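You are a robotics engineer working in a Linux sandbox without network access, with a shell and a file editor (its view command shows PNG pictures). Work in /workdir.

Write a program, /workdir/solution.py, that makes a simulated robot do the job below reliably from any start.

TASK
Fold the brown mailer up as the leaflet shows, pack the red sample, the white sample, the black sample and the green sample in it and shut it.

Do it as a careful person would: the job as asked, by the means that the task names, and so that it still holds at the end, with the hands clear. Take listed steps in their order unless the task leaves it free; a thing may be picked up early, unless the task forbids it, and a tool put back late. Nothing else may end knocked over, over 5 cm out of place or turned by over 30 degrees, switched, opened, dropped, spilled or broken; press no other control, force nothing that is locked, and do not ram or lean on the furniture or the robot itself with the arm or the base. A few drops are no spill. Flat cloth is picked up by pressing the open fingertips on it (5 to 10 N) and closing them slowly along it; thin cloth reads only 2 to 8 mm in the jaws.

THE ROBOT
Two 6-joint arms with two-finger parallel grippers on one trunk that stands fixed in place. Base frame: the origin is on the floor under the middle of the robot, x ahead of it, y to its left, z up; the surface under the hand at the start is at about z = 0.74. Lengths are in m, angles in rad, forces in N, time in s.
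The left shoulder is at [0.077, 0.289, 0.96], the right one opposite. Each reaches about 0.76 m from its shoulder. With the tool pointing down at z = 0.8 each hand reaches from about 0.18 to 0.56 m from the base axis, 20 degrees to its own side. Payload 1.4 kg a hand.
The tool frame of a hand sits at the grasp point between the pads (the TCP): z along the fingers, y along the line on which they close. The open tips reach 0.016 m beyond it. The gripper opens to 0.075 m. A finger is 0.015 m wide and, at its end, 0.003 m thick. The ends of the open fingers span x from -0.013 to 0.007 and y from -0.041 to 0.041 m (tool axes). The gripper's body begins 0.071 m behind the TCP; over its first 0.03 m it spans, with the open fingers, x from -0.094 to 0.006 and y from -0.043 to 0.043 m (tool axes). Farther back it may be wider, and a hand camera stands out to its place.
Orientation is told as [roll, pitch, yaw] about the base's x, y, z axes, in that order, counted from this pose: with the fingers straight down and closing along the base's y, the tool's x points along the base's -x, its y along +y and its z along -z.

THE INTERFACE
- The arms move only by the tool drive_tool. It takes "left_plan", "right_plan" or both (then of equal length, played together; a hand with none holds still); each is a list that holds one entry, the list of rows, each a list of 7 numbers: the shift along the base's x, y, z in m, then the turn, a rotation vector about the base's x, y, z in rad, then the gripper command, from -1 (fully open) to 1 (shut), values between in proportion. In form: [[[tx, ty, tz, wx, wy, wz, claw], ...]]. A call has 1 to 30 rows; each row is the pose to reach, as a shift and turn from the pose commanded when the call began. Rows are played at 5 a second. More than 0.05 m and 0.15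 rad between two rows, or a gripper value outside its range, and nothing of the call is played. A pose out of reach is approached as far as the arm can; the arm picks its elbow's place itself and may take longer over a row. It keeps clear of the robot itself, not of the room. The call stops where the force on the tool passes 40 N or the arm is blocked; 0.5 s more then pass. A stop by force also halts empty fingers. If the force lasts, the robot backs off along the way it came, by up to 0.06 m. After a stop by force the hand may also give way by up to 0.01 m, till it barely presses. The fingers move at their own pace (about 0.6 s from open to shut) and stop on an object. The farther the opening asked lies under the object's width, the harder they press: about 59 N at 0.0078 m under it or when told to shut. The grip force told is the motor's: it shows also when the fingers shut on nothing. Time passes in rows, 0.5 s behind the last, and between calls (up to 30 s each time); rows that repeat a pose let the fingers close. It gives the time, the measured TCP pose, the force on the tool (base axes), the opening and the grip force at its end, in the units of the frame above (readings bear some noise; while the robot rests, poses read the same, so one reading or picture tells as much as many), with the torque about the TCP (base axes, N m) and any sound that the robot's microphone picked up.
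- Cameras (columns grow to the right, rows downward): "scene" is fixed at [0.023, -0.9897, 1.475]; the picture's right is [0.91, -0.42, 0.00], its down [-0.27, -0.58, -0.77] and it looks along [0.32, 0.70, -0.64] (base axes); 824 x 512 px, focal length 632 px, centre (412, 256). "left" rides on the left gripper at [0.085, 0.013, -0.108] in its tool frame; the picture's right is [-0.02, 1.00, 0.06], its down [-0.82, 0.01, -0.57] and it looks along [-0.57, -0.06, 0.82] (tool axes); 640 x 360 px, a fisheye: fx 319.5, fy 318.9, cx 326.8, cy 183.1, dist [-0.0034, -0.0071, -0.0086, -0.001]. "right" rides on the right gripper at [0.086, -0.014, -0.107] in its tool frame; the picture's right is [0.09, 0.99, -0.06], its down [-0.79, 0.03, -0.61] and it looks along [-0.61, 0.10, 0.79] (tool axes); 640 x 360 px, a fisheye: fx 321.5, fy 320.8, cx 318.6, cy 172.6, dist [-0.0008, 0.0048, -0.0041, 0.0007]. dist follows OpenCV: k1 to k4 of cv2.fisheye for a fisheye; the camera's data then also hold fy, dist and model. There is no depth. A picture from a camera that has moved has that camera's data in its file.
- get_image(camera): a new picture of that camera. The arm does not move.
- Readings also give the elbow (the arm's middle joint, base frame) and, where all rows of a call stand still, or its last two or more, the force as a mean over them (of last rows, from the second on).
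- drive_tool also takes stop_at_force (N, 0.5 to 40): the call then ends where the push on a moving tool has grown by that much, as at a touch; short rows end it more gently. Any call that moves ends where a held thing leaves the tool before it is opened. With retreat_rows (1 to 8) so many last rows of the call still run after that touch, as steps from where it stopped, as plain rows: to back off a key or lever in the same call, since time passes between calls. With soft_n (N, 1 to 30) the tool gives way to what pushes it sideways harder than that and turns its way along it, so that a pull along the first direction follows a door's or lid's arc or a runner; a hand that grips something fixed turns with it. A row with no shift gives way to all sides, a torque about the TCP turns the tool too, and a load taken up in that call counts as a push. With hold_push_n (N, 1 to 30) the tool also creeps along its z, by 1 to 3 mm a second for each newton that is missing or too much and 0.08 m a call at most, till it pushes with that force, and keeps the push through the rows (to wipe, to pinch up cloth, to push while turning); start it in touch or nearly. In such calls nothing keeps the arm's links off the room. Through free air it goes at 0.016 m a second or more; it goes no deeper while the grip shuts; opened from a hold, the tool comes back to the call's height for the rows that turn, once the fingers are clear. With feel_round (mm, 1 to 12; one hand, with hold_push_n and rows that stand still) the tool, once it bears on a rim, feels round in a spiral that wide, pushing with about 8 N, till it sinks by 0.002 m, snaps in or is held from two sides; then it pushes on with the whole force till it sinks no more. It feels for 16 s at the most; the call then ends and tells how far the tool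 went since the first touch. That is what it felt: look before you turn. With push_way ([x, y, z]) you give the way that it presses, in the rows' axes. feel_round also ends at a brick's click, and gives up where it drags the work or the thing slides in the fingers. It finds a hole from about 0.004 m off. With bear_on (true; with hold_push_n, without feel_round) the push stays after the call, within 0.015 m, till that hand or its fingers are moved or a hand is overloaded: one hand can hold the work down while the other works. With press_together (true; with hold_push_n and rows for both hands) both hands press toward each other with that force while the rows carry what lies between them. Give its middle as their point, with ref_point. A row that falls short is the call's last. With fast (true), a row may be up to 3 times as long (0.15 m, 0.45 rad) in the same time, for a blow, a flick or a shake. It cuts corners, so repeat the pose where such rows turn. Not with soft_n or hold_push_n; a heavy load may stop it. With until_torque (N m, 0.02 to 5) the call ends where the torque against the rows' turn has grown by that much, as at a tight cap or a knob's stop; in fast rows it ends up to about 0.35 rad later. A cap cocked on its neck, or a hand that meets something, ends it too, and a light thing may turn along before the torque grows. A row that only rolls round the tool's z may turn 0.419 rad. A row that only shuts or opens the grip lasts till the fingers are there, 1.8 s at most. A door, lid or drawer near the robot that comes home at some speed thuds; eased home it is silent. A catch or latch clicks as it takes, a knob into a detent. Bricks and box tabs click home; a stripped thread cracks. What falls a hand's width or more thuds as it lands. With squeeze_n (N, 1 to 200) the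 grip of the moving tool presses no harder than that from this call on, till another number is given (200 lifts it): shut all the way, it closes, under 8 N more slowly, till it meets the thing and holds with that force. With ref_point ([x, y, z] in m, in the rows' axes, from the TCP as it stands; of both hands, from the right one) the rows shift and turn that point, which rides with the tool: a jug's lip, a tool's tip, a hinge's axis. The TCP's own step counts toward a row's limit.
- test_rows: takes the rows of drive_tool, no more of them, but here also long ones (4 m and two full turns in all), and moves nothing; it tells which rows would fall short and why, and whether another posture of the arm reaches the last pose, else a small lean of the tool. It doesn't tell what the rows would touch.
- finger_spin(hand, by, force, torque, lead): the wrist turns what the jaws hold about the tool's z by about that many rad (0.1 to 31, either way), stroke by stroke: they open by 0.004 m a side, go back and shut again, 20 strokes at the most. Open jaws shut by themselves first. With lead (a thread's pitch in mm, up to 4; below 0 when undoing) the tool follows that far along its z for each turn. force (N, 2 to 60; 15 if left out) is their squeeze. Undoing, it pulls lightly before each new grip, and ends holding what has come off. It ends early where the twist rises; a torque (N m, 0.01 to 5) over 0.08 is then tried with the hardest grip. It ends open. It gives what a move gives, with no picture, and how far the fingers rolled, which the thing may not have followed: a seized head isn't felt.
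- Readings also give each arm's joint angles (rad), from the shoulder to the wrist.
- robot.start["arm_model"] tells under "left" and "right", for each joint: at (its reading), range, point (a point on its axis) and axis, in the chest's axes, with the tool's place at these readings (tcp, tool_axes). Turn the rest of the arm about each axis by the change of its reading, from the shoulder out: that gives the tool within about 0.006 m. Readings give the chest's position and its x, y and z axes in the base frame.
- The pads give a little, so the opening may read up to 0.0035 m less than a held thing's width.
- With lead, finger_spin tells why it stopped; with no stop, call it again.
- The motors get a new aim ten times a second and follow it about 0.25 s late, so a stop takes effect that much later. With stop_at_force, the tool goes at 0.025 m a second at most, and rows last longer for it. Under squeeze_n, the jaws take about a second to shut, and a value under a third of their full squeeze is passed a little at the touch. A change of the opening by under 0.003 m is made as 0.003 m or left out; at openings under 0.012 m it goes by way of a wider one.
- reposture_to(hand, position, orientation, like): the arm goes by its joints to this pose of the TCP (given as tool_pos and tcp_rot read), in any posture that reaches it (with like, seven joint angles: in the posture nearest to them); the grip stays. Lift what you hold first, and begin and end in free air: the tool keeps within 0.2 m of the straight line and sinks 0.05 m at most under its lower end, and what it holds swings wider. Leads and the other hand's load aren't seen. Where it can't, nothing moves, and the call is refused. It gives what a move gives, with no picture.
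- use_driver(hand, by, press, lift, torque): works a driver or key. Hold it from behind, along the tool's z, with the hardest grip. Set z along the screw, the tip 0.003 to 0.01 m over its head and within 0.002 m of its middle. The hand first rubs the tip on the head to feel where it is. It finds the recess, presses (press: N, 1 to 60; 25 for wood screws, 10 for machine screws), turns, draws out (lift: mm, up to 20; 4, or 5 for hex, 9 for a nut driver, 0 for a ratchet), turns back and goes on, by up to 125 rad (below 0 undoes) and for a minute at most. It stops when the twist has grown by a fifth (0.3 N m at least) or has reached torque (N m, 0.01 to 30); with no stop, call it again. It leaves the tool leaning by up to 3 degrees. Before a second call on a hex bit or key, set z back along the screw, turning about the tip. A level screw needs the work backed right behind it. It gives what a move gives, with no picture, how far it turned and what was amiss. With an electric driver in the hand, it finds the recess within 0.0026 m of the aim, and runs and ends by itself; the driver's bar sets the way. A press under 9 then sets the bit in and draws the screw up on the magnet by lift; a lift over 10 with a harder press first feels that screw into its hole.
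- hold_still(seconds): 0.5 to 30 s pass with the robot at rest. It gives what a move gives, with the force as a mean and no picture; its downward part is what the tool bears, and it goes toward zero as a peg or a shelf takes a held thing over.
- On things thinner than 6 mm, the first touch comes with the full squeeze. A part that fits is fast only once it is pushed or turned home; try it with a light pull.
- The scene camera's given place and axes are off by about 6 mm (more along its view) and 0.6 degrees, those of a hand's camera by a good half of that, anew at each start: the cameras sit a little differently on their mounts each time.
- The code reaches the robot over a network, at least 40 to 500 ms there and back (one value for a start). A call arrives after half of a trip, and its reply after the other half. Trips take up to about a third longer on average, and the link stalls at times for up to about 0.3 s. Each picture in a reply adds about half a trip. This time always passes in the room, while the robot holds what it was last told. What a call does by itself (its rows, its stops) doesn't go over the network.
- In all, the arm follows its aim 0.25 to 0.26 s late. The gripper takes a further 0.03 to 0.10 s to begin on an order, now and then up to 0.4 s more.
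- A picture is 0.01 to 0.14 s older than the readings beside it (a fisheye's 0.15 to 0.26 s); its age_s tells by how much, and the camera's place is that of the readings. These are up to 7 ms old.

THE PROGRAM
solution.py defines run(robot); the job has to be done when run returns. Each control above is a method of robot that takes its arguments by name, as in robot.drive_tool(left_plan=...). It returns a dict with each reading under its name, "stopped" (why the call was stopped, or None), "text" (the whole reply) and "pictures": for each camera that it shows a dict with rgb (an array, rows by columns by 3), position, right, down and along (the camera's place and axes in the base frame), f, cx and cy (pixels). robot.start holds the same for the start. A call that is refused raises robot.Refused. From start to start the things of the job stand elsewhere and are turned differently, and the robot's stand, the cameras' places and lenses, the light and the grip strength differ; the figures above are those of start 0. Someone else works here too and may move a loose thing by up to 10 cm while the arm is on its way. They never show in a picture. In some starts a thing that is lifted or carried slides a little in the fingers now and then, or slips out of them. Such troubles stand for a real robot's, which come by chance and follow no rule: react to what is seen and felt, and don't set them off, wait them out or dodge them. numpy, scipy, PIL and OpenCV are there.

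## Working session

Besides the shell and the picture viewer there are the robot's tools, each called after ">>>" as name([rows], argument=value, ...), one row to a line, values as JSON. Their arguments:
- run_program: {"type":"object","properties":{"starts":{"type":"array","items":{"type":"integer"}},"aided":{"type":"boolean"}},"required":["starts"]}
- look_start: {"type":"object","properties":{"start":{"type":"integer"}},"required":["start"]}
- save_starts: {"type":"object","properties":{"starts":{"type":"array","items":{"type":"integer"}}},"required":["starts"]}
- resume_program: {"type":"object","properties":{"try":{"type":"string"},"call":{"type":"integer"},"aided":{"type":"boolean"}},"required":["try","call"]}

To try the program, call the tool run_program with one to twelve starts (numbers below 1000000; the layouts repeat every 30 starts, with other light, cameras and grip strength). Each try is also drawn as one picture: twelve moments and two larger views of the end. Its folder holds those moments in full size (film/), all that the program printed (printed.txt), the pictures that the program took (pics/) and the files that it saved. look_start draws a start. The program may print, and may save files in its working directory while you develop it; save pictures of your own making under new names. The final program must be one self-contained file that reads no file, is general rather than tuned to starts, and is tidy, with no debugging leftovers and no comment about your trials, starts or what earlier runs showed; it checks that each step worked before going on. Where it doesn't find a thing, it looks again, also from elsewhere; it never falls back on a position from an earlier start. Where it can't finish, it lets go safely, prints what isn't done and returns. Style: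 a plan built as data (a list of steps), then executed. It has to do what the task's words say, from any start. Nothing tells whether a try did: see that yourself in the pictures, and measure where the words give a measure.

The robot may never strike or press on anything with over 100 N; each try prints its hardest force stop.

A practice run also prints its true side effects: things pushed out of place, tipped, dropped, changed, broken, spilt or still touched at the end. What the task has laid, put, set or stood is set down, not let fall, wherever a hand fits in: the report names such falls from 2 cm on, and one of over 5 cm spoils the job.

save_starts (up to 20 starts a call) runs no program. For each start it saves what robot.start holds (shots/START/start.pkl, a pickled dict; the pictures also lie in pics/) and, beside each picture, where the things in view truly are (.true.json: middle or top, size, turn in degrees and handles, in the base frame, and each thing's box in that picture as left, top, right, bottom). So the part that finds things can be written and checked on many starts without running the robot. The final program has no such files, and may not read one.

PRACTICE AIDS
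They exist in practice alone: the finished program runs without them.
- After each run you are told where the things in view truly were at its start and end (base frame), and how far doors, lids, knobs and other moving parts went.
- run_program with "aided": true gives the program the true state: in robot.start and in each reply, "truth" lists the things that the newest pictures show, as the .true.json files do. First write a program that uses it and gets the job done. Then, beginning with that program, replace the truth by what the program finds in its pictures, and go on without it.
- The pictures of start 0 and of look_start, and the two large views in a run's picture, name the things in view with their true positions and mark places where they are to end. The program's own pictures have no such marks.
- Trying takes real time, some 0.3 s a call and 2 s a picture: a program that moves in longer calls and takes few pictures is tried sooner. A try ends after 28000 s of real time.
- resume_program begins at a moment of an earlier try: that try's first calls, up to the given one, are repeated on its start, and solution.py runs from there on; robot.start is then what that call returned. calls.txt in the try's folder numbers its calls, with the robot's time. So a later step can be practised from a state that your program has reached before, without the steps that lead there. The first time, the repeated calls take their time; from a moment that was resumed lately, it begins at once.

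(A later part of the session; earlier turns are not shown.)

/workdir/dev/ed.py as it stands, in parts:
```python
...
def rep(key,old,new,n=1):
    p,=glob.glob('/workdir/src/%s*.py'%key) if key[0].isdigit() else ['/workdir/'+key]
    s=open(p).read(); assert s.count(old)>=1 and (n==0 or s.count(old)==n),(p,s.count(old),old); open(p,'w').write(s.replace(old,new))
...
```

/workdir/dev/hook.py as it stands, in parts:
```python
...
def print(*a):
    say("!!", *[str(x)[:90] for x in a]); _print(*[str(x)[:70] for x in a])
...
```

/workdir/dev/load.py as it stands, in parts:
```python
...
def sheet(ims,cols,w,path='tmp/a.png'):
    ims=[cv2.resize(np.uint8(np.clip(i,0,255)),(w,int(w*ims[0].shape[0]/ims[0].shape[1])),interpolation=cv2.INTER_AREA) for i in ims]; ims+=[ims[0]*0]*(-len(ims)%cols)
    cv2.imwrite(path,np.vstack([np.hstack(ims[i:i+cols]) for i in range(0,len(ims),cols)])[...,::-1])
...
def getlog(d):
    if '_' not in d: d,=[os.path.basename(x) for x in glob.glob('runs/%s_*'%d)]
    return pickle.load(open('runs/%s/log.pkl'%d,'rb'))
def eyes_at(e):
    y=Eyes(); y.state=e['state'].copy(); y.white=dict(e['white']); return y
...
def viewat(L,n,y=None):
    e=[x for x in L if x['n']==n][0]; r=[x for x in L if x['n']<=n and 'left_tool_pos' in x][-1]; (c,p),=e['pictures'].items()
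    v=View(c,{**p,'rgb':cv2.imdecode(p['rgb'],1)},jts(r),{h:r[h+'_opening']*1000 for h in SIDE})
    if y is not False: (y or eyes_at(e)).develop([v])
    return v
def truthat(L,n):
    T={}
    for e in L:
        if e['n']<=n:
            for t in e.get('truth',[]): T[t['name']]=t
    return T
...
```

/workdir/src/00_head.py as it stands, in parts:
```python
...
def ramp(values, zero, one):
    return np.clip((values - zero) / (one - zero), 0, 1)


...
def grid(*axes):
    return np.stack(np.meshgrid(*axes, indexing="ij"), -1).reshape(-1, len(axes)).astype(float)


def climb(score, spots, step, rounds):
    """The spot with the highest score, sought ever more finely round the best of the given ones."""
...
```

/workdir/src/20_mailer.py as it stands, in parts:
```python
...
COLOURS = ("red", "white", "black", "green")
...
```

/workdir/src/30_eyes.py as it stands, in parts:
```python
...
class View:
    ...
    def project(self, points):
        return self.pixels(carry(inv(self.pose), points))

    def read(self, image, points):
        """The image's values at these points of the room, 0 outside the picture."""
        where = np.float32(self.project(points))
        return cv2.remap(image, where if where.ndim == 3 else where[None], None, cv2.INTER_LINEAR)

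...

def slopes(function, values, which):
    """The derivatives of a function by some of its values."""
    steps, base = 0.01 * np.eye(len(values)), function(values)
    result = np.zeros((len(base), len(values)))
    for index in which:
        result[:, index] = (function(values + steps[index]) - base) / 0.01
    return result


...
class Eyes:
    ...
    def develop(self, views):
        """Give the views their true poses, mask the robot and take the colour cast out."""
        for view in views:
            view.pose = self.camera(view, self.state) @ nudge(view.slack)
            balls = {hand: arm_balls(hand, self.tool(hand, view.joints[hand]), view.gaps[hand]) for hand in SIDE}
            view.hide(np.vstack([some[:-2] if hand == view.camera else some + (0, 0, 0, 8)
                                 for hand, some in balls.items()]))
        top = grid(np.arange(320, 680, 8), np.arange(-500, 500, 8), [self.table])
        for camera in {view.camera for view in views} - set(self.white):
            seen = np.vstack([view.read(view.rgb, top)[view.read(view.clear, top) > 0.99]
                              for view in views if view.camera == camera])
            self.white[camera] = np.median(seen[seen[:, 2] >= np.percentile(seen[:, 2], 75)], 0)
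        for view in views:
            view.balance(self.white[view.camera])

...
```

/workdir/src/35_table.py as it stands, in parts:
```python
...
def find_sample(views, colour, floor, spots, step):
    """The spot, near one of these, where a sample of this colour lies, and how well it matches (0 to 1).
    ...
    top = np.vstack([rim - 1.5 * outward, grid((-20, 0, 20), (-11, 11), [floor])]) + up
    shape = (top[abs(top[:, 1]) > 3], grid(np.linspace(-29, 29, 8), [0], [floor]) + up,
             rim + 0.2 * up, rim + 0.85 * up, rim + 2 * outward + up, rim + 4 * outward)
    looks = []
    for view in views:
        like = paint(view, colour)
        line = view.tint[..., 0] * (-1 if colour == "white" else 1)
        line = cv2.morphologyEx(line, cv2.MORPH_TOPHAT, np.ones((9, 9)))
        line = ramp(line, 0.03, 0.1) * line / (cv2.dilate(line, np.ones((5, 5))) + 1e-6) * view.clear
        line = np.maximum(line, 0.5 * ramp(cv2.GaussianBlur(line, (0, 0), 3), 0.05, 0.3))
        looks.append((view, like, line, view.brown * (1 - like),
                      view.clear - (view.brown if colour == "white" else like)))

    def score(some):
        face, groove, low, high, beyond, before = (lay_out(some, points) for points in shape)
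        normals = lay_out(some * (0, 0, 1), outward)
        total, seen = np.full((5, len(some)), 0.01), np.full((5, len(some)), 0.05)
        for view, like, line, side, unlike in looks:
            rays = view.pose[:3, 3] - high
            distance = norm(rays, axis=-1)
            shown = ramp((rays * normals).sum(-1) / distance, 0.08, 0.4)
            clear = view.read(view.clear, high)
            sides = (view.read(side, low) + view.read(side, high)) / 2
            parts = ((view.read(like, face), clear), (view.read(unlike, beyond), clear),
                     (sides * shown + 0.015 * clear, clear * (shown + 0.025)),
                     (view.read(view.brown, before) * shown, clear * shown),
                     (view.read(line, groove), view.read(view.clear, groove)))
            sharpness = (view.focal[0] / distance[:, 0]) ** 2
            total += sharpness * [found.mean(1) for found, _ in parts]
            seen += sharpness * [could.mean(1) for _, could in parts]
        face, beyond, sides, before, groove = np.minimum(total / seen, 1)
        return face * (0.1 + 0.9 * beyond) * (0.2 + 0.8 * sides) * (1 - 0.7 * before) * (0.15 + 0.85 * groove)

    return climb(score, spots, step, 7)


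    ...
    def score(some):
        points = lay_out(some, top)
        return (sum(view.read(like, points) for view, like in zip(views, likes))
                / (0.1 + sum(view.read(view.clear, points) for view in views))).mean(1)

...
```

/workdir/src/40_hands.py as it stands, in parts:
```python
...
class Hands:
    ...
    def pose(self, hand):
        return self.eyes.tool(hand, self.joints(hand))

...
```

```bash
cd /workdir && cat src/57_slide.py src/60_fold.py
```

```text
# ---------------------------------------------------------------- sliding the blank to where both hands reach it

BEST_SPOT = np.array([390, 0, 0])
RIM = np.vstack([edge[0][::3] for edge in EDGES.values()])
WRISTS = grid((-20, 30, 80), (-360, -300, -240, 240, 300, 360), [0])
FINGERS = np.vstack([grid(range(-135, 330, 15), range(-180, 181, 15), [0]), grid(range(-45, 20, 15), range(-315, 316, 15), [0]),
                     grid(range(-30, 50, 15), range(-255, 256, 15), [0])])
HUB = 70


def glide(start, end, shares):
    """Spots of the blank on its way between two spots, as it turns about its hub."""
    start, end = (in_room(spot, HUB, 0, 0) for spot in (start, end))
    return np.array([in_room(start + (end - start) * share, -HUB, 0, 0) for share in shares])


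def spots_along(route):
    return np.vstack([glide(a, b, np.linspace(0, 1, 2 + int(norm((b - a) * (1, 1, 4)) / 15))) for a, b in zip(route, route[1:])])


def plan_route(job):
    """Choose where to fold the blank, the way to slide it there, and a berth for the box."""
    table, start = job.table, job.eyes.spot

    def pinch(spots, points, wanted):
        return np.maximum(wanted - table.room(lay_out(spots, points)), 0).max(1)

    spots = BEST_SPOT + grid(np.arange(-24, 25, 4), np.arange(-72, 73, 6), np.arange(-6, 7, 2))
    overhang = np.maximum(8 - table.inset(lay_out(spots, grid([-100], (-168, 168), [0]))).min(1), 0)
    awkward = (((spots - BEST_SPOT) / (5, 12, 1.5)) ** 2).sum(1) + pinch(spots, WRISTS, 30) / 2
    job.berth = spots[awkward.argmin()]
    end = spots[np.argmin(awkward + overhang + 2 * pinch(spots, RIM, 22) + 10 * (table.room(lay_out(spots, RIM)) < 5).sum(1))]
    routes = [[start, end]]
    for x, y in grid(np.arange(360, 500, 20), np.arange(-80, 161, 20)):
        routes.append([start, *(in_room((x, y, yaw), -HUB, 0, 0) for yaw in (start[2], end[2])), end])

    def cost(route):
        way = spots_along(route)
        return len(way) + 5 * len(route) + 3 * pinch(way, RIM, 30).max() + max(120 - lay_out(way, RIM)[..., 0].min(), 0)

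    job.route = min(routes, key=cost)


def make_room(job):
    """Move aside each sample that the blank or the folding hands would meet."""
    take_stock(job)
    plan_route(job)
    swept = cKDTree(np.vstack([*lay_out(spots_along(job.route), np.vstack([RIM, card_points({}, 20)]))])[:, :2])
    worked = cKDTree(lay_out(job.route[-1], FINGERS)[0, :, :2])

    def leeway(points):
        return np.minimum(swept.query(points[:, :2])[0] - 25, worked.query(points[:, :2])[0] - 20)

    for colour in sorted(job.samples, key=lambda name: -abs(job.samples[name][1])):
        spot = job.samples[colour]
        if leeway(sample_points(spot)[0]).min() < 0:
            side = 1 if spot[1] > job.berth[1] else -1
            places = grid(np.arange(250, 580, 15), side * np.arange(150, 520, 15))
            others = cKDTree([place[:2] for name, place in job.samples.items() if name != colour])
            room = np.min([leeway(places) - 35, job.table.inset(places) - 42, job.table.room(places) - 60,
                           others.query(places)[0] - 85], 0)
            costs = norm(places - spot[:2], axis=1) / 2 + norm(places - (400, side * 300), axis=1) - 3 * np.minimum(room, 25)
            best = places[room > 0][costs[room > 0].argsort()[:60:3]]
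            move_sample(job, colour, [np.r_[place, spot[2] + yaw] for place in best for yaw in (0, 40, -40, 80, -80)])


def drag(job, start, end):
    """Press both fingertips on the card and take it from one spot to the other."""
    flat = card_points(job.folds, 12)
    flat = flat[flat[:, 2] < 1]
    tree = cKDTree(flat)
    flat = flat[tree.query_ball_point(flat, 46, return_length=True) >= 43]
    tracks = lay_out(glide(start, end, np.linspace(0, 1, 7)), flat + (0, 0, job.eyes.table + CARD))
    downs, pulls, ups = {}, {}, {}
    for hand, side in SIDE.items():
        costs = norm((tracks[..., :2] - (380, side * 115)) * (1, 1.5), axis=-1) + 5 * np.maximum(50 - job.table.inset(tracks), 0)
        track = tracks[:, costs.max(0).argmin()]
        lean = tilt(side * 22, 8)
        downs[hand] = [aim(track[0] + (0, 0, z), lean, force=(0, 0, -push)) for z, push in ((60, 0), (8, 0), (2, 0), (0, 8))]
        pulls[hand] = [aim(b, lean, force=5 * (b - a) / (norm(b - a) + 0.1) - (0, 0, 8)) for a, b in zip(track, track[1:])]
        ups[hand] = [aim(track[-1] + (0, 0, z), lean) for z in (0, 10, 70)]
    job.hands.move(downs)
    job.hands.move(pulls, 60, 0.2)
    job.hands.move(ups)


def slide_blank(job):
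    while len(job.route) > 1:
        goal = job.route[1]
        for _ in range(12):
            start = job.eyes.spot
            off = in_room(goal, HUB, 0, 0) - in_room(start, HUB, 0, 0)
            if all(abs(off) < ((6, 9, 3) if len(job.route) == 2 else (20, 20, 8))):
                break
            end = glide(start, goal, [min(1, 130 / norm(off * (1, 1, 3.5)))])[0]
            drag(job, start, end)
            job.eyes.state[Eyes.SPOT] = end
            job.visit(SURVEY[1], np.eye(4))
            job.locate(job.look())
        else:
            raise Trouble("the blank does not follow the fingers")
        del job.route[0]


def calibrate(job):
    """Learn the arms' errors anew, in attitudes like those of the folding."""
    views = []
    for goal in CLOSE_UPS + [LOOKOUT]:
        job.visit(goal)
        views += job.look(SIDE)
    need(job.eyes.fit(views, job.folds, learn=True) > 0.6, "the blank is not where it was")


# ---------------------------------------------------------------- folding the box

BODY = ["floor", "front", "back"] + [f"{hand} {part}" for hand in SIDE for part in ("outer", "top")]
EAR_AT = {"front": -90, "back": 82}


def pin(place, attitude, force):
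    return [aim((*place, z), attitude, force=(0, 0, -push)) for z, push in ((80, 0), (8, 0), (2, 0), (2, force))]


def pin_blank(job, hand):
    """Hold the blank down with this hand, unless it does so already, and see where it lies."""
    if job.hands.aims[hand].wrench[2] > -20:
        job.visit(LOOKOUT, hands=[OTHER[hand]])
        job.go(hand, pin((0, 30), tilt(25), 24))
        job.locate(job.look([OTHER[hand], "scene"]), lying_flat(job))


def lying_flat(job):
    return [name for name, pose in panel_poses(job.folds).items() if np.allclose(pose, np.eye(4))]


def round_crease(x, y, z, angle, radius, inward, push=0, down=0, rise=0, lean=0, gap=0, point=(2, -3, 16)):
    """A fingertip on a circle about a crease that runs along x, pushing toward the crease."""
    return aim((x, y + radius * cos(angle), z + radius * sin(angle) + rise), tilt(inward, lean), gap, point,
               (0, -push * cos(angle), -down - push * sin(angle)))


def pry(at, length, inward, follow, top, rise):
    """Push on a flat panel's cut edge, and lift it by friction while the finger tips along with it."""
    path = [at(0, length + 7, inward, rise=height) for height in (60, 25, 10, 3)]
    path += [at(0, length + 6, inward, down=2)] * 2 + [at(0, length, inward, 6, 2.5)] * 3
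    path += [at(0, length, inward, 6, 1), at(2, length, inward, 6)]
    return path + [at(angle, length, inward - follow * angle, 6, rise=rise * min(1, angle / 30))
                   for angle in np.linspace(7, top, 6)]


def fold_ear(job, hand, end):
    """Pry an ear off the table, slide under it and fold it right over, so that it springs back to upright."""
    pin_blank(job, OTHER[hand])
    x = EAR_AT[end]
    edge = partial(round_crease, x, 100, -CARD / 2, lean=4 * (end == "back"))

    def under(angle, radius=44, down=0, point=(2, -3, 16)):
        return round_crease(x, 100, 0, angle, radius, np.interp(angle, (30, 110), (45, 0)), 0, down, 0, x / 8, 0, point)

    job.go(hand, pry(edge, 60, 5, 0.5, 50, 0) + [edge(50, 73, -20), edge(25, 76, 20), under(7, 74, point=(2, 3, 16))])
    job.go(hand, [under(5, 66), under(6, 58), under(8, 50), under(17, 47), *map(under, (35, 60, 85, 110, 135, 155, 166)),
                  under(172, down=3.5), *[under(174, down=6)] * 3, *map(under, (160, 135, 110)), under(100, 80)])
    job.folds[f"{hand} {end} ear"] = 88


def ear_stands(job, hand, end):
    job.visit(LOOKOUT, hands=[hand])
    return job.gauge(job.look([hand, "scene"]), f"{hand} {end} ear", 0, 104, 8) > 60


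def curl_side(job, hand):
    """Bend the end of a side up a little, so that a finger can get under it later."""
    pin_blank(job, OTHER[hand])
    edge = partial(round_crease, -30, 168, -CARD / 2, gap=WIDEST, point=(2, WIDEST / 2, 16))
    job.go(hand, pry(edge, 66, 6, 0.6, 62, 8), wait=1)
    job.go(hand, [edge(62, 80, -31, rise=8), edge(40, 96, 0, rise=40)])
    job.folds[f"{hand} top"] = 8


def side_curls(job, hand):
    job.visit(LOOKOUT, hands=[hand])
    return job.gauge(job.look([hand, "scene"]), f"{hand} top", 0, 30, 2) > 8


def on_ear(end, wall, lean, gap=0, rise=0, ear=88, down=0, torque=0):
    """The fingers on an upright ear of the front or back wall, by which they turn that wall."""
    way, reach, height = (1, 42, 39) if end == "back" else (-1, 28, 42)
    bend = turn(y=-way * wall) @ turn(x=ear - 90)
    return aim(carry(shift(64 * way, 100) @ bend, (reach * way, 0, height)), bend @ tilt(0, lean), gap, (0, 0, 4 + rise),
               (0, 0, -down), (0, -way * torque, 0))


# The wall's angle at the grip, the hand's lean against the wall, the angle to bend to, seconds there, the angle it keeps.
STROKES = {"front": [(0, 10, 40, 2, 18), (18, 38, 68, 2, 35), (35, 60, 89, 8, 51)],
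           "back": [(0, 4, 52, 2, 21), (21, -18, 74, 2, 33)]}


def lift_wall(job, end, start, lean, top, seconds):
    at = partial(on_ear, end, lean=lean)
    ear = 76 if end == "back" else 72
    job.go("right", [on_ear(end, start, lean + 7 * (end == "back"), 30, 45), at(start, gap=30)] + [at(start)] * 3)
    job.holds_card("right", f"{end} ear")
    job.go("right", [at(start + (top - start) * share, ear=88 + (ear - 88) * min(1, 1.5 * share), down=3, torque=220)
                     for share in np.linspace(0.1, 1, 5)], wait=seconds)


def crease_walls(job):
    """Bend the front and back walls up by their right ears, a stroke at a time, till they keep a slant."""
    job.visit(LOOKOUT, hands=["left"])
    job.go("left", pin((-12, 8), tilt(22, 24), 15), [aim((-90, 120, 110), gap=30)])
    for end, strokes in STROKES.items():
        for start, lean, top, seconds, kept in strokes:
            if job.folds[end] < kept - 8:
                lift_wall(job, end, start, lean, top, seconds)
                at = partial(on_ear, end, kept, lean)
                job.go("right", [on_ear(end, (top + kept) / 2, lean, ear=82), at(), at(30), at(30),
                                 on_ear(end, kept, lean + 3, 30, 30)])
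                job.folds[end] = kept


def on_ears(wall, rise=0, push=0, down=0, both=False):
    """The slanting edge of one open finger on the front ear; once that is upright, the other is on the back ear."""
    place = carry(shift(-64, 100, rise) @ turn(y=wall), (-55, 0, 42))
    return aim(place, tilt(42, 0, 90), 37, (-16, 22, -3.3), (push, 0, -down), contact=(-16, 0 if both else 22, -3.3))


def stand_walls(job):
    """Stand both walls up, and leave the left hand holding them by their ears."""
    crease_walls(job)
    lift_wall(job, "back", 33, -30, 87, 0)
    back = partial(on_ear, "back", 87, -30)
    job.go("right", [back(ear=76, down=12, torque=220)])
    job.go("left", [aim((-12, 8, 2), tilt(22, 24)), aim((-12, 8, 100), tilt(22, 24)), aim((-40, 100, 120), tilt(30, 0, 45), 37)])
    for push in (3, 4, 5):
        job.go("left", [on_ears(55, 35), on_ears(50, 12), on_ears(50, 4)])
        job.go("left", [on_ears(50), on_ears(51, 0, push / 2, 4), on_ears(53, 0, push, 8), on_ears(62, 0, push - 1, 8),
                        on_ears(75, 0, push - 2, 8), on_ears(88, 0, 0, 8), on_ears(90, 0, 0, 18, both=True)], wait=0.2)
        if norm(job.hands.shortfall("left")[:2]) < 14:
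            break
        job.go("left", [on_ears(80), on_ears(70, 35)])
    else:
        raise Trouble("the front wall does not come up")
    job.go("right", [back(ear=80), back(ear=95), back(ear=92), back(30, ear=92), back(30, ear=92), back(30, 50, ear=92),
                     aim((-8, 200, 100), tilt(20, 30))])
    job.folds.update(front=90, back=90)


def astride(gap, z, y=99.7, down=0):
    return aim((-8, y, z), tilt(0, 27), gap, force=(0, 0, -down))


def roll_side(job, hand):
    """Raise a side, roll it over the ears, pinch it flat and press its tabs home."""
    def pushing(y, z, inward, lean, gap=0, force=(0, 0, 0)):
        return aim((-8, y, z), tilt(inward) @ tilt(0, lean), gap, (2, -gap / 2 - 2, 15), force)

    def raising(angle, radius, *rest):
        return pushing(103 + radius * cos(angle) + 2 * sin(angle), radius * sin(angle) - 2 * cos(angle), *rest)

    def rolling(angle, radius, gap, push=2):
        return pushing(98 + radius * cos(angle) + 2 * sin(angle), 65 + radius * sin(angle) - 2 * cos(angle), 0, 27, gap,
                       (0, -push * sin(angle), push * cos(angle)))

    def on_top(rise, down=0):
        return aim((-10, 98, 66 + rise), tilt(38, 0, 90), 58, (-16, 0, -3.3), (0, 0, -down))

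    path = [pushing(y, z, 45, 10) for y, z in ((255, 60), (250, 18), (248, 10), (244, 7), (232, 7), (220, 8))]
    path += [raising(*row) for row in ((10, 108, 45, 10), (25, 100, 45, 15), (45, 98, 40, 25), (65, 98, 25, 27, 20),
                                       (80, 102, 15, 27, 45), (92, 106, 8, 27, 70))]
    job.go(hand, path + [rolling(115, 42, 75), rolling(140, 42, 75), rolling(160, 42, 75), rolling(180, 44, 72)])
    job.go(hand, [rolling(200, 46, 65), rolling(220, 48, 52), rolling(235, 52, 42, 0),
                  astride(36, 12, 88, 3), astride(34, 8, 90, 3)], wait=0.4)
    job.go(hand, [astride(0, 9)], wait=1)
    job.go(hand, [astride(0, 9)] * 4 + [astride(0, 9, down=18), astride(0, 4, down=25)], wait=0.8, squeeze_n=10)
    job.go(hand, [astride(0, 4, down=2), astride(30, 4, 97), astride(30, 4, 97), astride(30, 85, 97),
                  on_top(25), on_top(5), on_top(0), on_top(0, 24)], wait=0.8, squeeze_n=200)
    job.folds.update({f"{hand} {part}": 90 for part in ("outer", "top", "inner", "front ear", "back ear")})


def build_box(job):
    stand_walls(job)
    roll_side(job, "right")
    job.go("left", [on_ears(90), on_ears(90, 30), aim((-20, 200, 120), tilt(30, 10, 45))])
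    roll_side(job, "left")


def box_stands(job):
    job.visit(LOOKOUT)
    views = job.look()
    job.locate(views, BODY)
    return all(job.gauge(views, name, 10, 90, 8) > 80 for name in ("front", "back", "left outer", "right outer"))


def berth_box(job):
    """Take the box by a side and slide it to where both hands reach its lid."""
    for _ in range(4):
        start = job.eyes.spot
        if all(abs(start - job.berth) < (5, 10, 2.5)):
            return
        hand = "left" if start[1] + job.berth[1] > 0 else "right"
        job.go(hand, [astride(40, 100), astride(40, 32), astride(0, 32)], wait=0.8, squeeze_n=SQUEEZE)
        job.eyes.state[Eyes.SPOT] = job.berth
        job.go(hand, [astride(0, 33)], speed=60, wait=0.2)
        job.go(hand, [astride(40, 32)] * 3 + [astride(40, 100)], squeeze_n=200)
        job.visit(LOOKOUT)
        job.locate(job.look(), BODY)
    raise Trouble("the box does not follow the hand")
```

```bash
cd /workdir && cat src/70_lid.py src/80_plan.py; cat dev/build dev/load.py dev/dry2.py dev/ed.py; cat tmp/c3.py
```

```text
# ---------------------------------------------------------------- shutting the lid

LID_HINGE, LID = shift(64, 0, 63.2), 124.3
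TUCK_AT, FORK = 40, 62
ABOVE_LID = aim((-20, 110, 190), tilt(20, 8, -70), WIDEST)


def at_lid(before, y, up, inward, gap, forward=0, front_finger=False, force=(0, 0, 0), torque=0):
    """The hand coming from the side at the upright lid, its jaws closing across the lid."""
    return aim(carry(LID_HINGE, (-before, y, up)), tilt(inward, forward, 90), gap,
               (2, front_finger * (gap / 2 + 1.5), 15), force, (0, torque, 0))


def on_lid(gap=0, y=77, down=0, torque=0):
    return at_lid(0, y, 70, 65, gap, force=(0, 0, -down), torque=torque)


def on_flap(angle, gap=0, reach=28, y=52, down=0, torque=0):
    return at_lid(reach * sin(angle), y, LID + reach * cos(angle), 55, gap, angle, force=(0, 0, -down),
                  torque=down * reach * sin(angle) - torque)


def behind_wing(angle, radius, gap, off=3, push=0):
    return at_lid(radius * sin(angle) - off * cos(angle), 92 + radius * cos(angle) + off * sin(angle), 68, 65, gap,
                  front_finger=True, force=(-push * cos(angle), -push * sin(angle), 0))


def fold_wing(job, hand):
    """Push a wing round and pinch it against the lid for a moment, so that it springs back to square."""
    at = behind_wing
    job.go(hand, [at(0, 85, 75, 18), at(0, 44, 75, 18)])
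    job.go(hand, [at(0, 44, 75)] + [at(angle, 44, 75, push=2.5) for angle in (10, 30, 50)], speed=60)
    job.go(hand, [at(70, 44, 70, push=3), at(90, 44, 60, push=3), at(105, 42, 50, push=3), at(120, 42, 40, push=1.5),
                  at(135, 42, 33), at(150, 40, 23)], speed=60)
    job.go(hand, [at(180, 35, 0, 1.5)], wait=0.6)
    pinched = job.hands.gap(hand)
    job.go(hand, [at(150, 40, 26), at(120, 42, 46), at(95, 42, 60), at(60, 60, 75)])
    need(3.5 < pinched < 14, f"the {hand} wing was not folded over")
    job.folds[f"{hand} wing"] = 92


def crease_lid(job):
    job.go("left", [at_lid(0, 190, 100, 58, 60), on_lid(60, 160), on_lid(60)],
           [at_lid(0, 200, 110, 58, 75), behind_wing(0, 95, 75, 18)], wait=0.2)
    job.go("left", [on_lid()], wait=0.6)
    job.holds_card("left", "lid")
    job.go("left", [on_lid(down=6)])
    fold_wing(job, "right")
    job.go("right", [at_lid(10, 170, 120, 60, 60), on_flap(0, 60, 35, 130), on_flap(0, 60), on_flap(0, 60), on_flap(0)], wait=0.6)
    job.holds_card("right", "flap")
    job.go("right", [on_flap(angle, torque=200) for angle in (15, 35, 55, 75, 84)], [on_lid(down=6, torque=200)], wait=3)
    job.go("right", [on_flap(65, torque=100), on_flap(44)], [on_lid(down=6)])
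    job.folds["flap"] = 44
    job.go("right", [on_flap(44, down=6)], [on_lid(), on_lid(40), on_lid(40), on_lid(40, 170)])
    fold_wing(job, "left")
    job.go("right", [on_flap(44), on_flap(44, 50), on_flap(44, 50), on_flap(44, 50, 40, 130), at_lid(60, 190, 130, 55, 60)],
           [at_lid(60, 190, 100, 58, 75)])


def lid_creased(job):
    job.visit(LOOKOUT)
    views = job.look()
    job.locate(views, BODY)
    job.gauge(views, "lid", -20, 40, 2)
    job.gauge(views, "flap", 0, 90)
    return all([job.gauge(views, f"{hand} wing", 0, 120, 6) > 60 for hand in SIDE])


def on_rim(rise, out=0, down=0):
    return aim((-28, 101 + out, 64.5 + rise), tilt(55, 0, 90), 50, (-2, 0, 16), (0, 0, -down))


def tucking(lid, flap, forward, bend=0, close=0, off=2):
    """The front fingertip on the flap, with the force that gives the torques bend at the flap and close at the lid."""
    frame = LID_HINGE @ turn(y=-lid) @ shift(z=LID) @ turn(y=-flap)
    across = bend / TUCK_AT
    along = (close - across * (TUCK_AT + LID * cos(flap))) / (LID * sin(flap))
    return aim(carry(frame, (off, 0, TUCK_AT)), tilt(26, forward, -90), FORK, (4, -FORK / 2 - 1, 16),
               frame[:3, :3] @ (-across, 0, along))


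def pressing(lid, forward, push, gap=WIDEST, off=2):
    """The rear fingertip on the middle of the lid."""
    frame = LID_HINGE @ turn(y=-lid)
    return aim(carry(frame, (off, 0, LID / 2)), tilt(26, forward, -90), gap, (4, gap / 2 + 1, 16),
               frame[:3, :3] @ (-push, 0, 0))


def forking(lid, bend, push=3.7):
    """The front fingertip on the bent flap and the rear one on the lid, each pushing square on its panel."""
    front = tucking(lid, 112, lid - 51, bend, -bend / 6)
    return front._replace(wrench=front.wrench + pressing(lid, lid - 51, push, FORK).wrench)


def tuck_flap(job):
    """Lead the lid down by its flap and bend that on the way, so that it comes down behind the front wall."""
    job.go("left", [on_rim(60, 50), on_rim(25, 25), on_rim(12), on_rim(6), on_rim(2), on_rim(0), on_rim(0, down=22)])
    job.visit(aim((-20, 110, 265), tilt(20, 15, -45), WIDEST), hands=["right"])
    lid, flap = job.folds["lid"], job.folds["flap"]
    job.go("right", [tucking(lid, flap, 8, off=30), tucking(lid, flap, 8, off=12)])
    job.go("right", [tucking(lid + (48 - lid) * down, flap + (110 - flap) * bent, *rest) for down, bent, *rest in (
        (0, 0, 8), (0.29, 0.06, 6, 60, 190), (0.46, 0.33, 3, 120, 200), (0.62, 0.55, 0, 170, 200),
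        (0.81, 0.77, 0, 185, 200), (1, 1, 2, 200, 200))], speed=50)
    for bend in (230, 270, 310, 350):
        job.go("right", [forking(54, bend)], speed=50)
        if job.hands.shortfall("right") @ job.eyes.mailer()[:3, :3] @ (cos(14), 0, -sin(14)) < 2:
            break
    else:
        raise Trouble("the flap does not bend")
    job.go("right", [forking(62, bend), forking(73, bend, 4.5)], speed=50)
    job.go("right", [pressing(76, 14, 4.5), pressing(80, 6, 5), pressing(85, 0, 5)], speed=50)
    job.go("right", [pressing(90, -4, 6)], [on_rim(0), on_rim(20, 30), on_rim(60, 60)], speed=80)


def shut_lid(job):
    if job.folds["flap"] < 88:
        tuck_flap(job)
    else:
        job.visit(ABOVE_LID, hands=["right"])
        job.go("right", [pressing(job.folds["lid"], 0, 0, off=off) for off in (50, 20, 2)] + [pressing(90, -4, 6)], speed=50)
    job.go("right", [pressing(90, -4, 14)], speed=50, wait=8)
    job.go("right", [pressing(90, -4, 0), pressing(90, 0, 0, off=80), ABOVE_LID])


def lid_is_shut(job):
    job.visit(LOOKOUT)
    views = job.look()
    job.gauge(views, "lid", 0, 90, 5)
    job.locate(views, BODY)
    return job.gauge(views, "lid", 0, 92, 2) > 85


# ---------------------------------------------------------------- the plan

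Step = namedtuple("Step", "name act check arguments", defaults=[None, ()])
TRIES = 3


def make_plan():
    plan = [Step("find the mailer and the samples", survey),
            Step("move samples out of the way", make_room),
            Step("slide the mailer between the hands", slide_blank),
            Step("look at the mailer closely", calibrate)]
    for hand in SIDE:
        plan += [Step(f"fold the {hand} {end} ear", fold_ear, ear_stands, (hand, end)) for end in EAR_AT]
        plan += [Step(f"curl the {hand} side", curl_side, side_curls, (hand,))]
    plan += [Step("build the box", build_box, box_stands), Step("set the box straight", berth_box)]
    plan += [Step(f"pack the {colour} sample", pack, is_packed, (colour,)) for colour in COLOURS]
    return plan + [Step("fold the wings and the flap", crease_lid, lid_creased),
                   Step("shut the lid", shut_lid, lid_is_shut)]


def carry_out(job, step):
    for _ in range(TRIES):
        try:
            step.act(job, *step.arguments)
            need(not step.check or step.check(job, *step.arguments), "it does not look done")
            return True
        except Trouble as trouble:
            print(f"{step.name}: {trouble}")
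            job.let_go()
    return False


def run(robot):
    job, plan = Job(robot), make_plan()
    for index, step in enumerate(plan):
        if not carry_out(job, step):
            print("Not done:", "; ".join(step.name for step in plan[index:]))
            return
    print("The mailer is folded, packed and shut.")
#!/usr/bin/env python
"build [final] [last=N] [first=N] [from=RUNDIR:CALL] [extra.py ...]"
import sys,glob,pickle,zlib,base64,os
os.chdir('/workdir'); A=dict(a.split('=') for a in sys.argv[1:] if '=' in a)
s=''.join(open(f).read() for f in sorted(glob.glob('src/[0-9]*.py')))
if 'final' not in sys.argv:
    blob,first,n=None,0,0
    if 'from' in A:
        d,n=A['from'].split(':'); n=int(n); d,=glob.glob('runs/%s*'%d) if '_' not in d else ['runs/'+d]; first,b=pickle.load(open(d+'/states.pkl','rb'))[n]; blob=base64.b64encode(zlib.compress(b)).decode(); print('resume',d,n,'step',first)
    s+='\n_BLOB,_FIRST,_LAST,_N0=%r,%d,%s,%d\n'%(blob,int(A.get('first',first)),int(A['last'])+1 if 'last' in A else None,n)+open('dev/hook.py').read()+''.join(open(a).read() for a in sys.argv[1:] if a.endswith('.py'))
compile(s,'solution.py','exec'); open('solution.py','w').write(s)
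import sys,glob,pickle,time,os
os.chdir('/workdir')
for f in sorted(glob.glob('/workdir/src/[0-9]*.py')): exec(compile(open(f).read(),f,'exec'))
np.set_printoptions(precision=1,suppress=True,linewidth=200)
def readpose(d,h):
    r,p,y=np.degrees(d[h+'_tcp_rot']); return shift(*np.multiply(d[h+'_tool_pos'],1000))@turn(z=y)@turn(y=p)@turn(x=r)@DOWN
def oldviews(path):
    L=pickle.load(open(path+'/log.pkl','rb')); V=[]; T={}
    for d in L:
        for t in d.get('truth',[]): T[t['name']]=t
        if d['tag']=='pic':
            for c,p in d['pictures'].items(): V.append(View(c,p,{h:joints_for(h,readpose(d,h))[0] for h in SIDE},{h:d[h+'_opening']*1000 for h in SIDE}))
    return V,T
def sheet(ims,cols,w,path='tmp/a.png'):
    ims=[cv2.resize(np.uint8(np.clip(i,0,255)),(w,int(w*ims[0].shape[0]/ims[0].shape[1])),interpolation=cv2.INTER_AREA) for i in ims]; ims+=[ims[0]*0]*(-len(ims)%cols)
    cv2.imwrite(path,np.vstack([np.hstack(ims[i:i+cols]) for i in range(0,len(ims),cols)])[...,::-1])
SURV=(1,2,4,7,9,12,15,16,19,20,24,25)
def surveyed(s):
    V,T=oldviews(f'runs/049_start{s}'); e=Eyes(); e.state,e.doubt,sl=pickle.load(open(f'tmp/s{s}.pkl','rb'))
    for v,x in zip(V,sl): v.slack=x
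    e.develop(V); return V,T,e
def getlog(d):
    if '_' not in d: d,=[os.path.basename(x) for x in glob.glob('runs/%s_*'%d)]
    return pickle.load(open('runs/%s/log.pkl'%d,'rb'))
def eyes_at(e):
    y=Eyes(); y.state=e['state'].copy(); y.white=dict(e['white']); return y
def jts(e): return {h:joints_for(h,readpose(e,h))[0] for h in SIDE}
def viewat(L,n,y=None):
    e=[x for x in L if x['n']==n][0]; r=[x for x in L if x['n']<=n and 'left_tool_pos' in x][-1]; (c,p),=e['pictures'].items()
    v=View(c,{**p,'rgb':cv2.imdecode(p['rgb'],1)},jts(r),{h:r[h+'_opening']*1000 for h in SIDE})
    if y is not False: (y or eyes_at(e)).develop([v])
    return v
def truthat(L,n):
    T={}
    for e in L:
        if e['n']<=n:
            for t in e.get('truth',[]): T[t['name']]=t
    return T
def jobat(d,n):
    if '_' not in d: d,=[os.path.basename(x) for x in glob.glob('runs/%s_*'%d)]
    dd,e,h,t=pickle.loads(pickle.load(open('runs/%s/states.pkl'%d,'rb'))[n][1]); j=Job.__new__(Job); vars(j).update(dd); j.eyes=Eyes(); vars(j.eyes).update(e)
    j.hands=Hands.__new__(Hands); h['aims']={k:Aim(*v) for k,v in h['aims'].items()}; vars(j.hands).update(h); j.hands.eyes=j.eyes
    if t: j.table=Table.__new__(Table); vars(j.table).update(t); j.table.distances=np.float64(j.table.distances)
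    return j
"dry run of the skills on an ideal robot: dry2.py x,y,yaw ... [steps=a-b]"
exec(open('/workdir/dev/load.py').read())
sys.path.insert(0,'/workdir/dev'); import shape,inspect
@lru_cache(None)
def hc(g):
    A=shape.hand(g); X=[shape.cloud(V/1000,.008)*1000 for V in A.values()]; return np.vstack(X),sum([[k]*len(x) for k,x in zip(A,X)],[])
def pts(h,pose,g):
    X,n=hc(round(float(g)/5)*5); X=[carry(pose,X)]; n=list(n); P=links(h,joints_for(h,pose)[0]); o=[p[:3,3]/1000 for p in P]; a4=P[4][:3,0]; a3=P[3][:3,1]
    for k,a,b,r in (('j5',o[4]-a4*.03,o[4]-a4*.092,.031),('j4',o[3]-a3*.035,o[3]+a3*.035,.031),('fore',o[2],o[3],.035)):
        Y=np.vstack([shape.cyl(a,a+(b-a)*t,r,10) for t in np.linspace(.1,1,6)])*1000; X.append(Y); n+=[k]*len(Y)
    return np.vstack(X),n
W={}
def note(kind,v,info):
    f=[x for x in inspect.stack(0) if '/src/' in x.filename and x.filename.split('/')[-1][:2] not in('40','50')]; k=(kind,'%s:%d'%(f[0].function,f[0].lineno) if f else '')
    if k not in W or v<W[k][0]: W[k]=(round(v),info)
class Fake:
    Refused=ZeroDivisionError
    def __init__(s): s.s={h:[placed(np.eye(4),HOME,SIDE[h]).pose,75] for h in SIDE}; s.t=0; s.n=0; s.start=s.out()
    def out(s):
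        from scipy.spatial.transform import Rotation as Rot
        o=dict(text='',stopped=None,time_s=s.t)
        for h,(P,g) in s.s.items(): o.update({h+'_tool_pos':P[:3,3]/1000,h+'_tcp_rot':Rot.from_matrix((P@DOWN)[:3,:3]).as_euler('xyz'),h+'_opening':g/1000,h+'_ft_force':[0,0,0],h+'_joint angles':[]})
        return o
    def reposture_to(s,**k): pass
    def drive_tool(s,**k):
        s0=dict(s.s); P={h:k[h+'_plan'][0] for h in s.s if h+'_plan' in k}; s.n+=1; near=(999,)
        for i in range(len(list(P.values())[0])):
            for h in P:
                r=np.array(P[h][i]); Q=turn(*np.degrees(r[3:6]))@s0[h][0]; Q[:3,3]=s0[h][0][:3,3]+1000*r[:3]; assert strides(s.s[h][0],Q,50,8.59)<=1; s.s[h]=[Q,(1-r[6])*37.5]
                X,n=hc(round(float(s.s[h][1])/5)*5); X=carry(Q,X); x=np.maximum(X[:,0]-175,X[:,2]-850); near=min(near,(x.min(),h,n[x.argmin()]))
            s.t+=.2
        if near[0]<6: note('BODY',near[0],near[1:])
        s.t+=.8; return s.out()
play0=Hands.play
def play(self,rows,options):
    worst=(99,);low=(99,);lim=(99,)
    for i,row in list(enumerate(rows))[::-2]:
        A={**self.aims,**row}; C={h:pts(h,a.pose,a.gap) for h,a in A.items()}; (X,na),(Y,nb)=C.values(); d,j=cKDTree(Y).query(X,distance_upper_bound=30); a=d.argmin()
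        if d[a]<worst[0]: worst=(d[a],i,na[a],nb[j[a]])
        for h in row:
            X,n=C[h]; z=np.where([x[:2] in('f0','f1','f2') for x in n],9999,X[:,2]); a=z.argmin(); low=min(low,(z[a]-self.eyes.table,i,h,n[a]))
            q,sp=joints_for(h,row[h].pose); q2=q+joint_torques(h,q,row[h].wrench)/JOINT_STIFFNESS; lim=min(lim,(min(sp,*(q2-JOINT_RANGE[0]),*(JOINT_RANGE[1]-q2)),i,h,str(np.int32(q2))))
    if 'wide' in sys.argv:
        for h in rows[0]:
            X=np.vstack([carry(inv(self.eyes.mailer()),pts(h,r[h].pose,r[h].gap)[0]) for r in rows[::-2]]); X=X[X[:,2]<255]
            if len(X):
                p=X[abs(X[:,1]).argmax()]
                if abs(p[1])>325: note('WIDE',-abs(p[1]),(h,np.int32(p)))
    if worst[0]<22: note('ARMS',worst[0],worst[1:])
    if low[0]<10: note('TABLE',low[0],low[1:])
    if lim[0]<3: note('LIMIT',lim[0],lim[1:])
    return play0(self,rows,options)
Hands.play=play; Hands.shortfall=lambda *a:np.zeros(3); Job.look=lambda *a,**k:[]; Job.locate=lambda *a,**k:None; Job.spy=lambda s,v,c,spots:s.samples.__setitem__(c,spots.mean(0)) or True; Job.gauge=lambda s,v,name,*a,**k:s.folds[name]; need=lambda *a:None; peek=lambda *a:None; mark=lambda *a:None
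class Free:
    room=lambda s,p:np.full(p.shape[:-1],300.); inset=room
A=dict(a.split('=') for a in sys.argv[1:] if '=' in a); a,b=map(int,A.get('steps','3-99').split('-'))
for spot in [x for x in sys.argv[1:] if ',' in x]:
    W.clear(); f=Fake(); j=Job(f); j.eyes.state[-4:]=*map(float,spot.split(',')),742; j.eyes.fit=lambda *a,**k:1; j.table=Free(); j.route=[j.eyes.spot]; j.berth=j.eyes.spot
    j.samples={c:np.array(s,float) for c,s in zip(COLOURS,((300,400,0),(410,-377,-148),(270,-330,177),(507,345,-67)))}
    if a>3: j.visit(LOOKOUT)
    if a>16: j.folds["flap"]=44
    for st in make_plan()[a:b+1]:
        st.act(j,*st.arguments)
        if st.act is pack: k=len(j.packed); j.packed[st.arguments[0]]=in_room(j.eyes.spot,*SLOTS[[0,1,3,2][k]][:2],90); j.samples.pop(st.arguments[0],0); j.visit(LOOKOUT)
        elif st.check: st.check(j,*st.arguments)
    print('==',spot,'%.0fs %d calls'%(f.t,f.n))
    for k,v in W.items(): print(' ',*k,v[0],*v[1])
"helper: rep(file, old, new)"
import glob
def rep(key,old,new,n=1):
    p,=glob.glob('/workdir/src/%s*.py'%key) if key[0].isdigit() else ['/workdir/'+key]
    s=open(p).read(); assert s.count(old)>=1 and (n==0 or s.count(old)==n),(p,s.count(old),old); open(p,'w').write(s.replace(old,new))
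def cut(key,a,b,new):
    p,=glob.glob('/workdir/src/%s*.py'%key) if key[0].isdigit() else ['/workdir/'+key]
    s=open(p).read(); i=s.index(a); j=s.index(b,i) if b else len(s); open(p,'w').write(s[:i]+new+s[j:])
exec(open('/workdir/dev/load.py').read())
from multiprocessing import Pool
rng=np.random.default_rng(0); near=grid(np.arange(-24,25,8),np.arange(-24,25,8),(-24,-12,0,12,24))
def work(d):
    L=getlog(d); out=[]; ns=[e['n'] for e in L if e['call']=='get_image' and e['where']=='look' and 'scene' not in e['pictures']]
    ns=[n for n in ns if not any(x['n'] in(n-1,n+1) and x['where']=='look' for x in L)]
    def tr(n,c):
        t=truthat(L,n).get(c+' sample'); return t and np.r_[np.multiply(t['centre'][:2],1000),t['yaw']]
    for n in ns:
        v=viewat(L,n); y=eyes_at([e for e in L if e['n']==n][0]); tip=carry(y.tool(v.camera,v.joints[v.camera]),TIP)
        c=min(COLOURS,key=lambda c:norm(tr(n,c)[:2]-tip[:2])); s=tr(n,c)
        if 'local' in sys.argv:
            P=lay_out(s,grid(range(-60,61,5),range(-60,61,5),[y.table]))[0]; seen=v.read(v.rgb,P)[v.read(v.clear,P)>.99]; v.balance(np.median(seen[seen[:,2]>=np.percentile(seen[:,2],40)],0))
        sp,m=find_sample([v],c,y.table,s+rng.normal(0,4,3)+near,(4,4,8)); out.append(('close',d,n,c,norm(sp[:2]-s[:2]),abs(wrap(sp[2]-s[2],180)),m))
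        sp,m=find_sample([v],c,y.table,in_room(s,0,85,0)+near,(4,4,8)); out.append(('neg',d,n,c,norm(sp[:2]-s[:2]),0,m))
    y=eyes_at([e for e in L if e['n']==22][0]); V=[viewat(L,e['n'],y) for e in L if 0<e['n']<=21 and e['call']=='get_image' and e['where']=='survey']
    for c in COLOURS:
        s=tr(21,c); sp,m=find_sample(V,c,y.table,ANYWHERE,(6,6,18)); out.append(('survey',d,0,c,norm(sp[:2]-s[:2]),abs(wrap(sp[2]-s[2],180)),m))
        sp,m=find_sample(V,c,y.table,ANYWHERE[norm(ANYWHERE[:,:2]-s[:2],axis=1)>70],(6,6,18)); out.append(('sneg',d,0,c,norm(sp[:2]-s[:2]),0,m))
    return out
R=sum(Pool(4).map(work,[os.path.basename(x) for r in sys.argv[1].split(',') for x in glob.glob('runs/%s_*'%r)]),[])
for k in ('close','neg','survey','sneg'):
    for c in COLOURS:
        X=np.array([r[4:] for r in R if r[0]==k and r[3]==c]); print(k,c,len(X),'err %.1f/%.1f ang %.0f'%(np.median(X[:,0]),X[:,0].max(),X[:,1].max()) if 'neg' not in k else '','match',np.int32(100*np.percentile(X[:,2],(0,10,50,90,100))))
for r in R:
    if 'neg' not in r[0] and (r[4]>7 or r[5]>5 or r[6]<.2): print(*r[:4],np.round(r[4:],2)*(1,1,100))
```

```bash
cd /workdir && cat > /tmp/e.py <<'EOF'
exec(open('dev/ed.py').read())
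rep('30','''            seen = np.vstack([view.read(view.rgb, top)[view.read(view.clear, top) > 0.99]
                              for view in views if view.camera == camera])
            self.white[camera] = np.median(seen[seen[:, 2] >= np.percentile(seen[:, 2], 75)], 0)
''','''            self.white[camera] = palest([view for view in views if view.camera == camera], top, 25)
''')
rep('30','''def slopes(function''','''def palest(views, points, percent):
    """The colour of the bare table, taken from the palest of these points of it."""
    seen = np.vstack([view.read(view.rgb, points)[view.read(view.clear, points) > 0.99] for view in views])
    return np.median(seen[seen[:, 2] >= np.percentile(seen[:, 2], 100 - percent)], 0)


def slopes(function''')
rep('35','''        line = ramp(line, 0.03, 0.1) * line / (cv2.dilate(line, np.ones((5, 5))) + 1e-6) * view.clear
        line = np.maximum(line, 0.5 * ramp(cv2.GaussianBlur(line, (0, 0), 3), 0.05, 0.3))
''','''        ridge = line / (cv2.dilate(line, np.ones((5, 5))) + 1e-6) if len(views) == 1 else 1.5
        line = ramp(line, 0.03, 0.1) * ridge * view.clear
        line = np.maximum(line, 0.5 * ramp(cv2.GaussianBlur(line, (0, 0), 3), 0.05, 0.3))
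''')
EOF
python /tmp/e.py && time python tmp/c3.py 059 local; ls runs | tail -30; ls tmp/*.py
```

```text
close red 27 err 2.2/12.7 ang 1 match [34 41 58 77 80]
close white 27 err 2.2/5.9 ang 3 match [38 42 56 63 65]
close black 25 err 2.3/4.5 ang 1 match [31 34 66 81 85]
close green 23 err 2.1/3.8 ang 2 match [29 34 50 66 76]
neg red 27  match [0 0 0 1 1]
neg white 27  match [ 3  4  6 16 19]
neg black 25  match [0 0 0 1 1]
neg green 23  match [0 0 0 1 1]
survey red 8 err 1.7/4.0 ang 3 match [30 34 41 47 48]
survey white 8 err 1.5/2.7 ang 2 match [44 46 49 52 53]
survey black 8 err 1.9/3.1 ang 1 match [25 34 43 54 57]
survey green 8 err 3.9/6.0 ang 3 match [10 14 22 33 43]
sneg red 8  match [0 1 2 5 6]
sneg white 8  match [19 21 22 24 25]
sneg black 8  match [ 6  7 10 12 12]
sneg green 8  match [0 0 1 5 7]
survey 059_start6 0 green [ 3.3  2.7 17. ]
close 059_start4 252 red [12.7  0.7 35. ]
survey 059_start2 0 green [ 2.7  2.5 11. ]
survey 059_start1 0 green [ 4.1  0.3 18. ]
049_start20
049_start24
049_start25
049_start4
049_start7
049_start9
050_start8
051_start8
052_start7
052_start8
053_start8
054_start7
054_start8
055_start7
055_start8
056_start7
057_start7
058_start7
059_start0
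059_start1
059_start2
059_start3
059_start4
059_start5
059_start6
059_start8
060_start1
061_start1
062_start1
063_start1
tmp/c1.py
tmp/c2.py
tmp/c3.py
tmp/cal.py
tmp/cal2.py
tmp/cal3.py
tmp/cal4.py
tmp/cl.py
tmp/fine.py
tmp/fr.py
tmp/geo.py
tmp/grip.py
tmp/kp.py
tmp/p.py
tmp/rect.py
tmp/sc.py
tmp/sc2.py
tmp/t1.py
tmp/t2.py
tmp/t3.py
tmp/t4.py
tmp/t5.py
tmp/t6.py
tmp/t7.py
tmp/t8.py
tmp/tips.py
tmp/tips2.py
tmp/tips3.py
tmp/top.py
tmp/x1.py
tmp/x2.py
real	1m7.094s
user	2m9.752s
sys	0m2.431s
```

```bash
cd /workdir && grep -n "ridge" src/35_table.py && cat > tmp/c4.py <<'EOF'
exec(open('/workdir/dev/load.py').read())
src=open('src/35_table.py').read().replace("        return face * (0.1","        global F; F=np.array([face,beyond,sides,before,groove])\n        return face * (0.1").replace("return climb(score, spots, step, 7)","r=climb(score, spots, step, 7); score(r[0][None]); return r")
exec(src)
ims=[]
for d in ('059_start2','059_start6','059_start1','059_start0'):
    L=getlog(d); y=eyes_at([e for e in L if e['n']==22][0]); V=[viewat(L,e['n'],y) for e in L if 0<e['n']<=21 and e['call']=='get_image' and e['where']=='survey']
    for c in COLOURS:
        t=truthat(L,21)[c+' sample']; s=np.r_[np.multiply(t['centre'][:2],1000),t['yaw']]
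        sp,m=find_sample(V,c,y.table,s+grid((-6,0,6),(-6,0,6),[0]),(6,6,18)); print(d,c,sp-s,round(m,2),np.int32(F.ravel()*100))
        if c=='green':
            P=np.r_[s[:2],y.table+18][None]; vs=sorted([v for v in V if v.read(v.clear,P)[0,0]>.9],key=lambda v:norm(v.pose[:3,3]-P)/v.focal[0])[:5]
            for v in (vs*5)[:5]: ims.append(cv2.resize(cv2.getRectSubPix(v.rgb,(110,80),tuple(map(float,v.project(P)[0]))),None,fx=2,fy=2))
sheet(ims,5,220)
EOF
python tmp/c4.py
```

```text
32:        ridge = line / (cv2.dilate(line, np.ones((5, 5))) + 1e-6) if len(views) == 1 else 1.5
33:        line = ramp(line, 0.03, 0.1) * ridge * view.clear
059_start2 red [-0.5  1.2  0. ] 0.37 [64 91 57  0 94]
059_start2 white [ 2.2 -1.6  0. ] 0.5 [ 93  96  44   2 100]
059_start2 black [-2.3 -1.4 -0.8] 0.26 [ 85  67  28   1 100]
059_start2 green [-0.2 -2.6 -3. ] 0.11 [52 87 36  2 37]
059_start6 red [ 0.6 -1.1 -0.8] 0.49 [ 64  93  84   8 100]
059_start6 white [-0.5 -0.2  1.4] 0.48 [ 94  64  78  14 100]
059_start6 black [0.5 1.4 0. ] 0.57 [ 79  89  83  10 100]
059_start6 green [-2.6 -3.1  0.2] 0.17 [63 90 58  0 34]
059_start1 red [-1.6  0.   0. ] 0.44 [ 73  87  60   1 100]
059_start1 white [-0.8  0.2  0. ] 0.52 [ 95  79  59   1 100]
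059_start1 black [-2.4 -1.7  0. ] 0.39 [ 82  67  59   2 100]
059_start1 green [-2.2 -3.6  0. ] 0.18 [69 80 56  1 40]
059_start0 red [-0.1 -2.9 -0.6] 0.36 [60 89 65  0 91]
059_start0 white [0.7 0.7 0. ] 0.47 [ 89  86  50   1 100]
059_start0 black [-0.3 -1.9  1.4] 0.45 [ 77  71  73   1 100]
059_start0 green [-3.1  1.3 -3. ] 0.29 [63 85 67  2 67]
```

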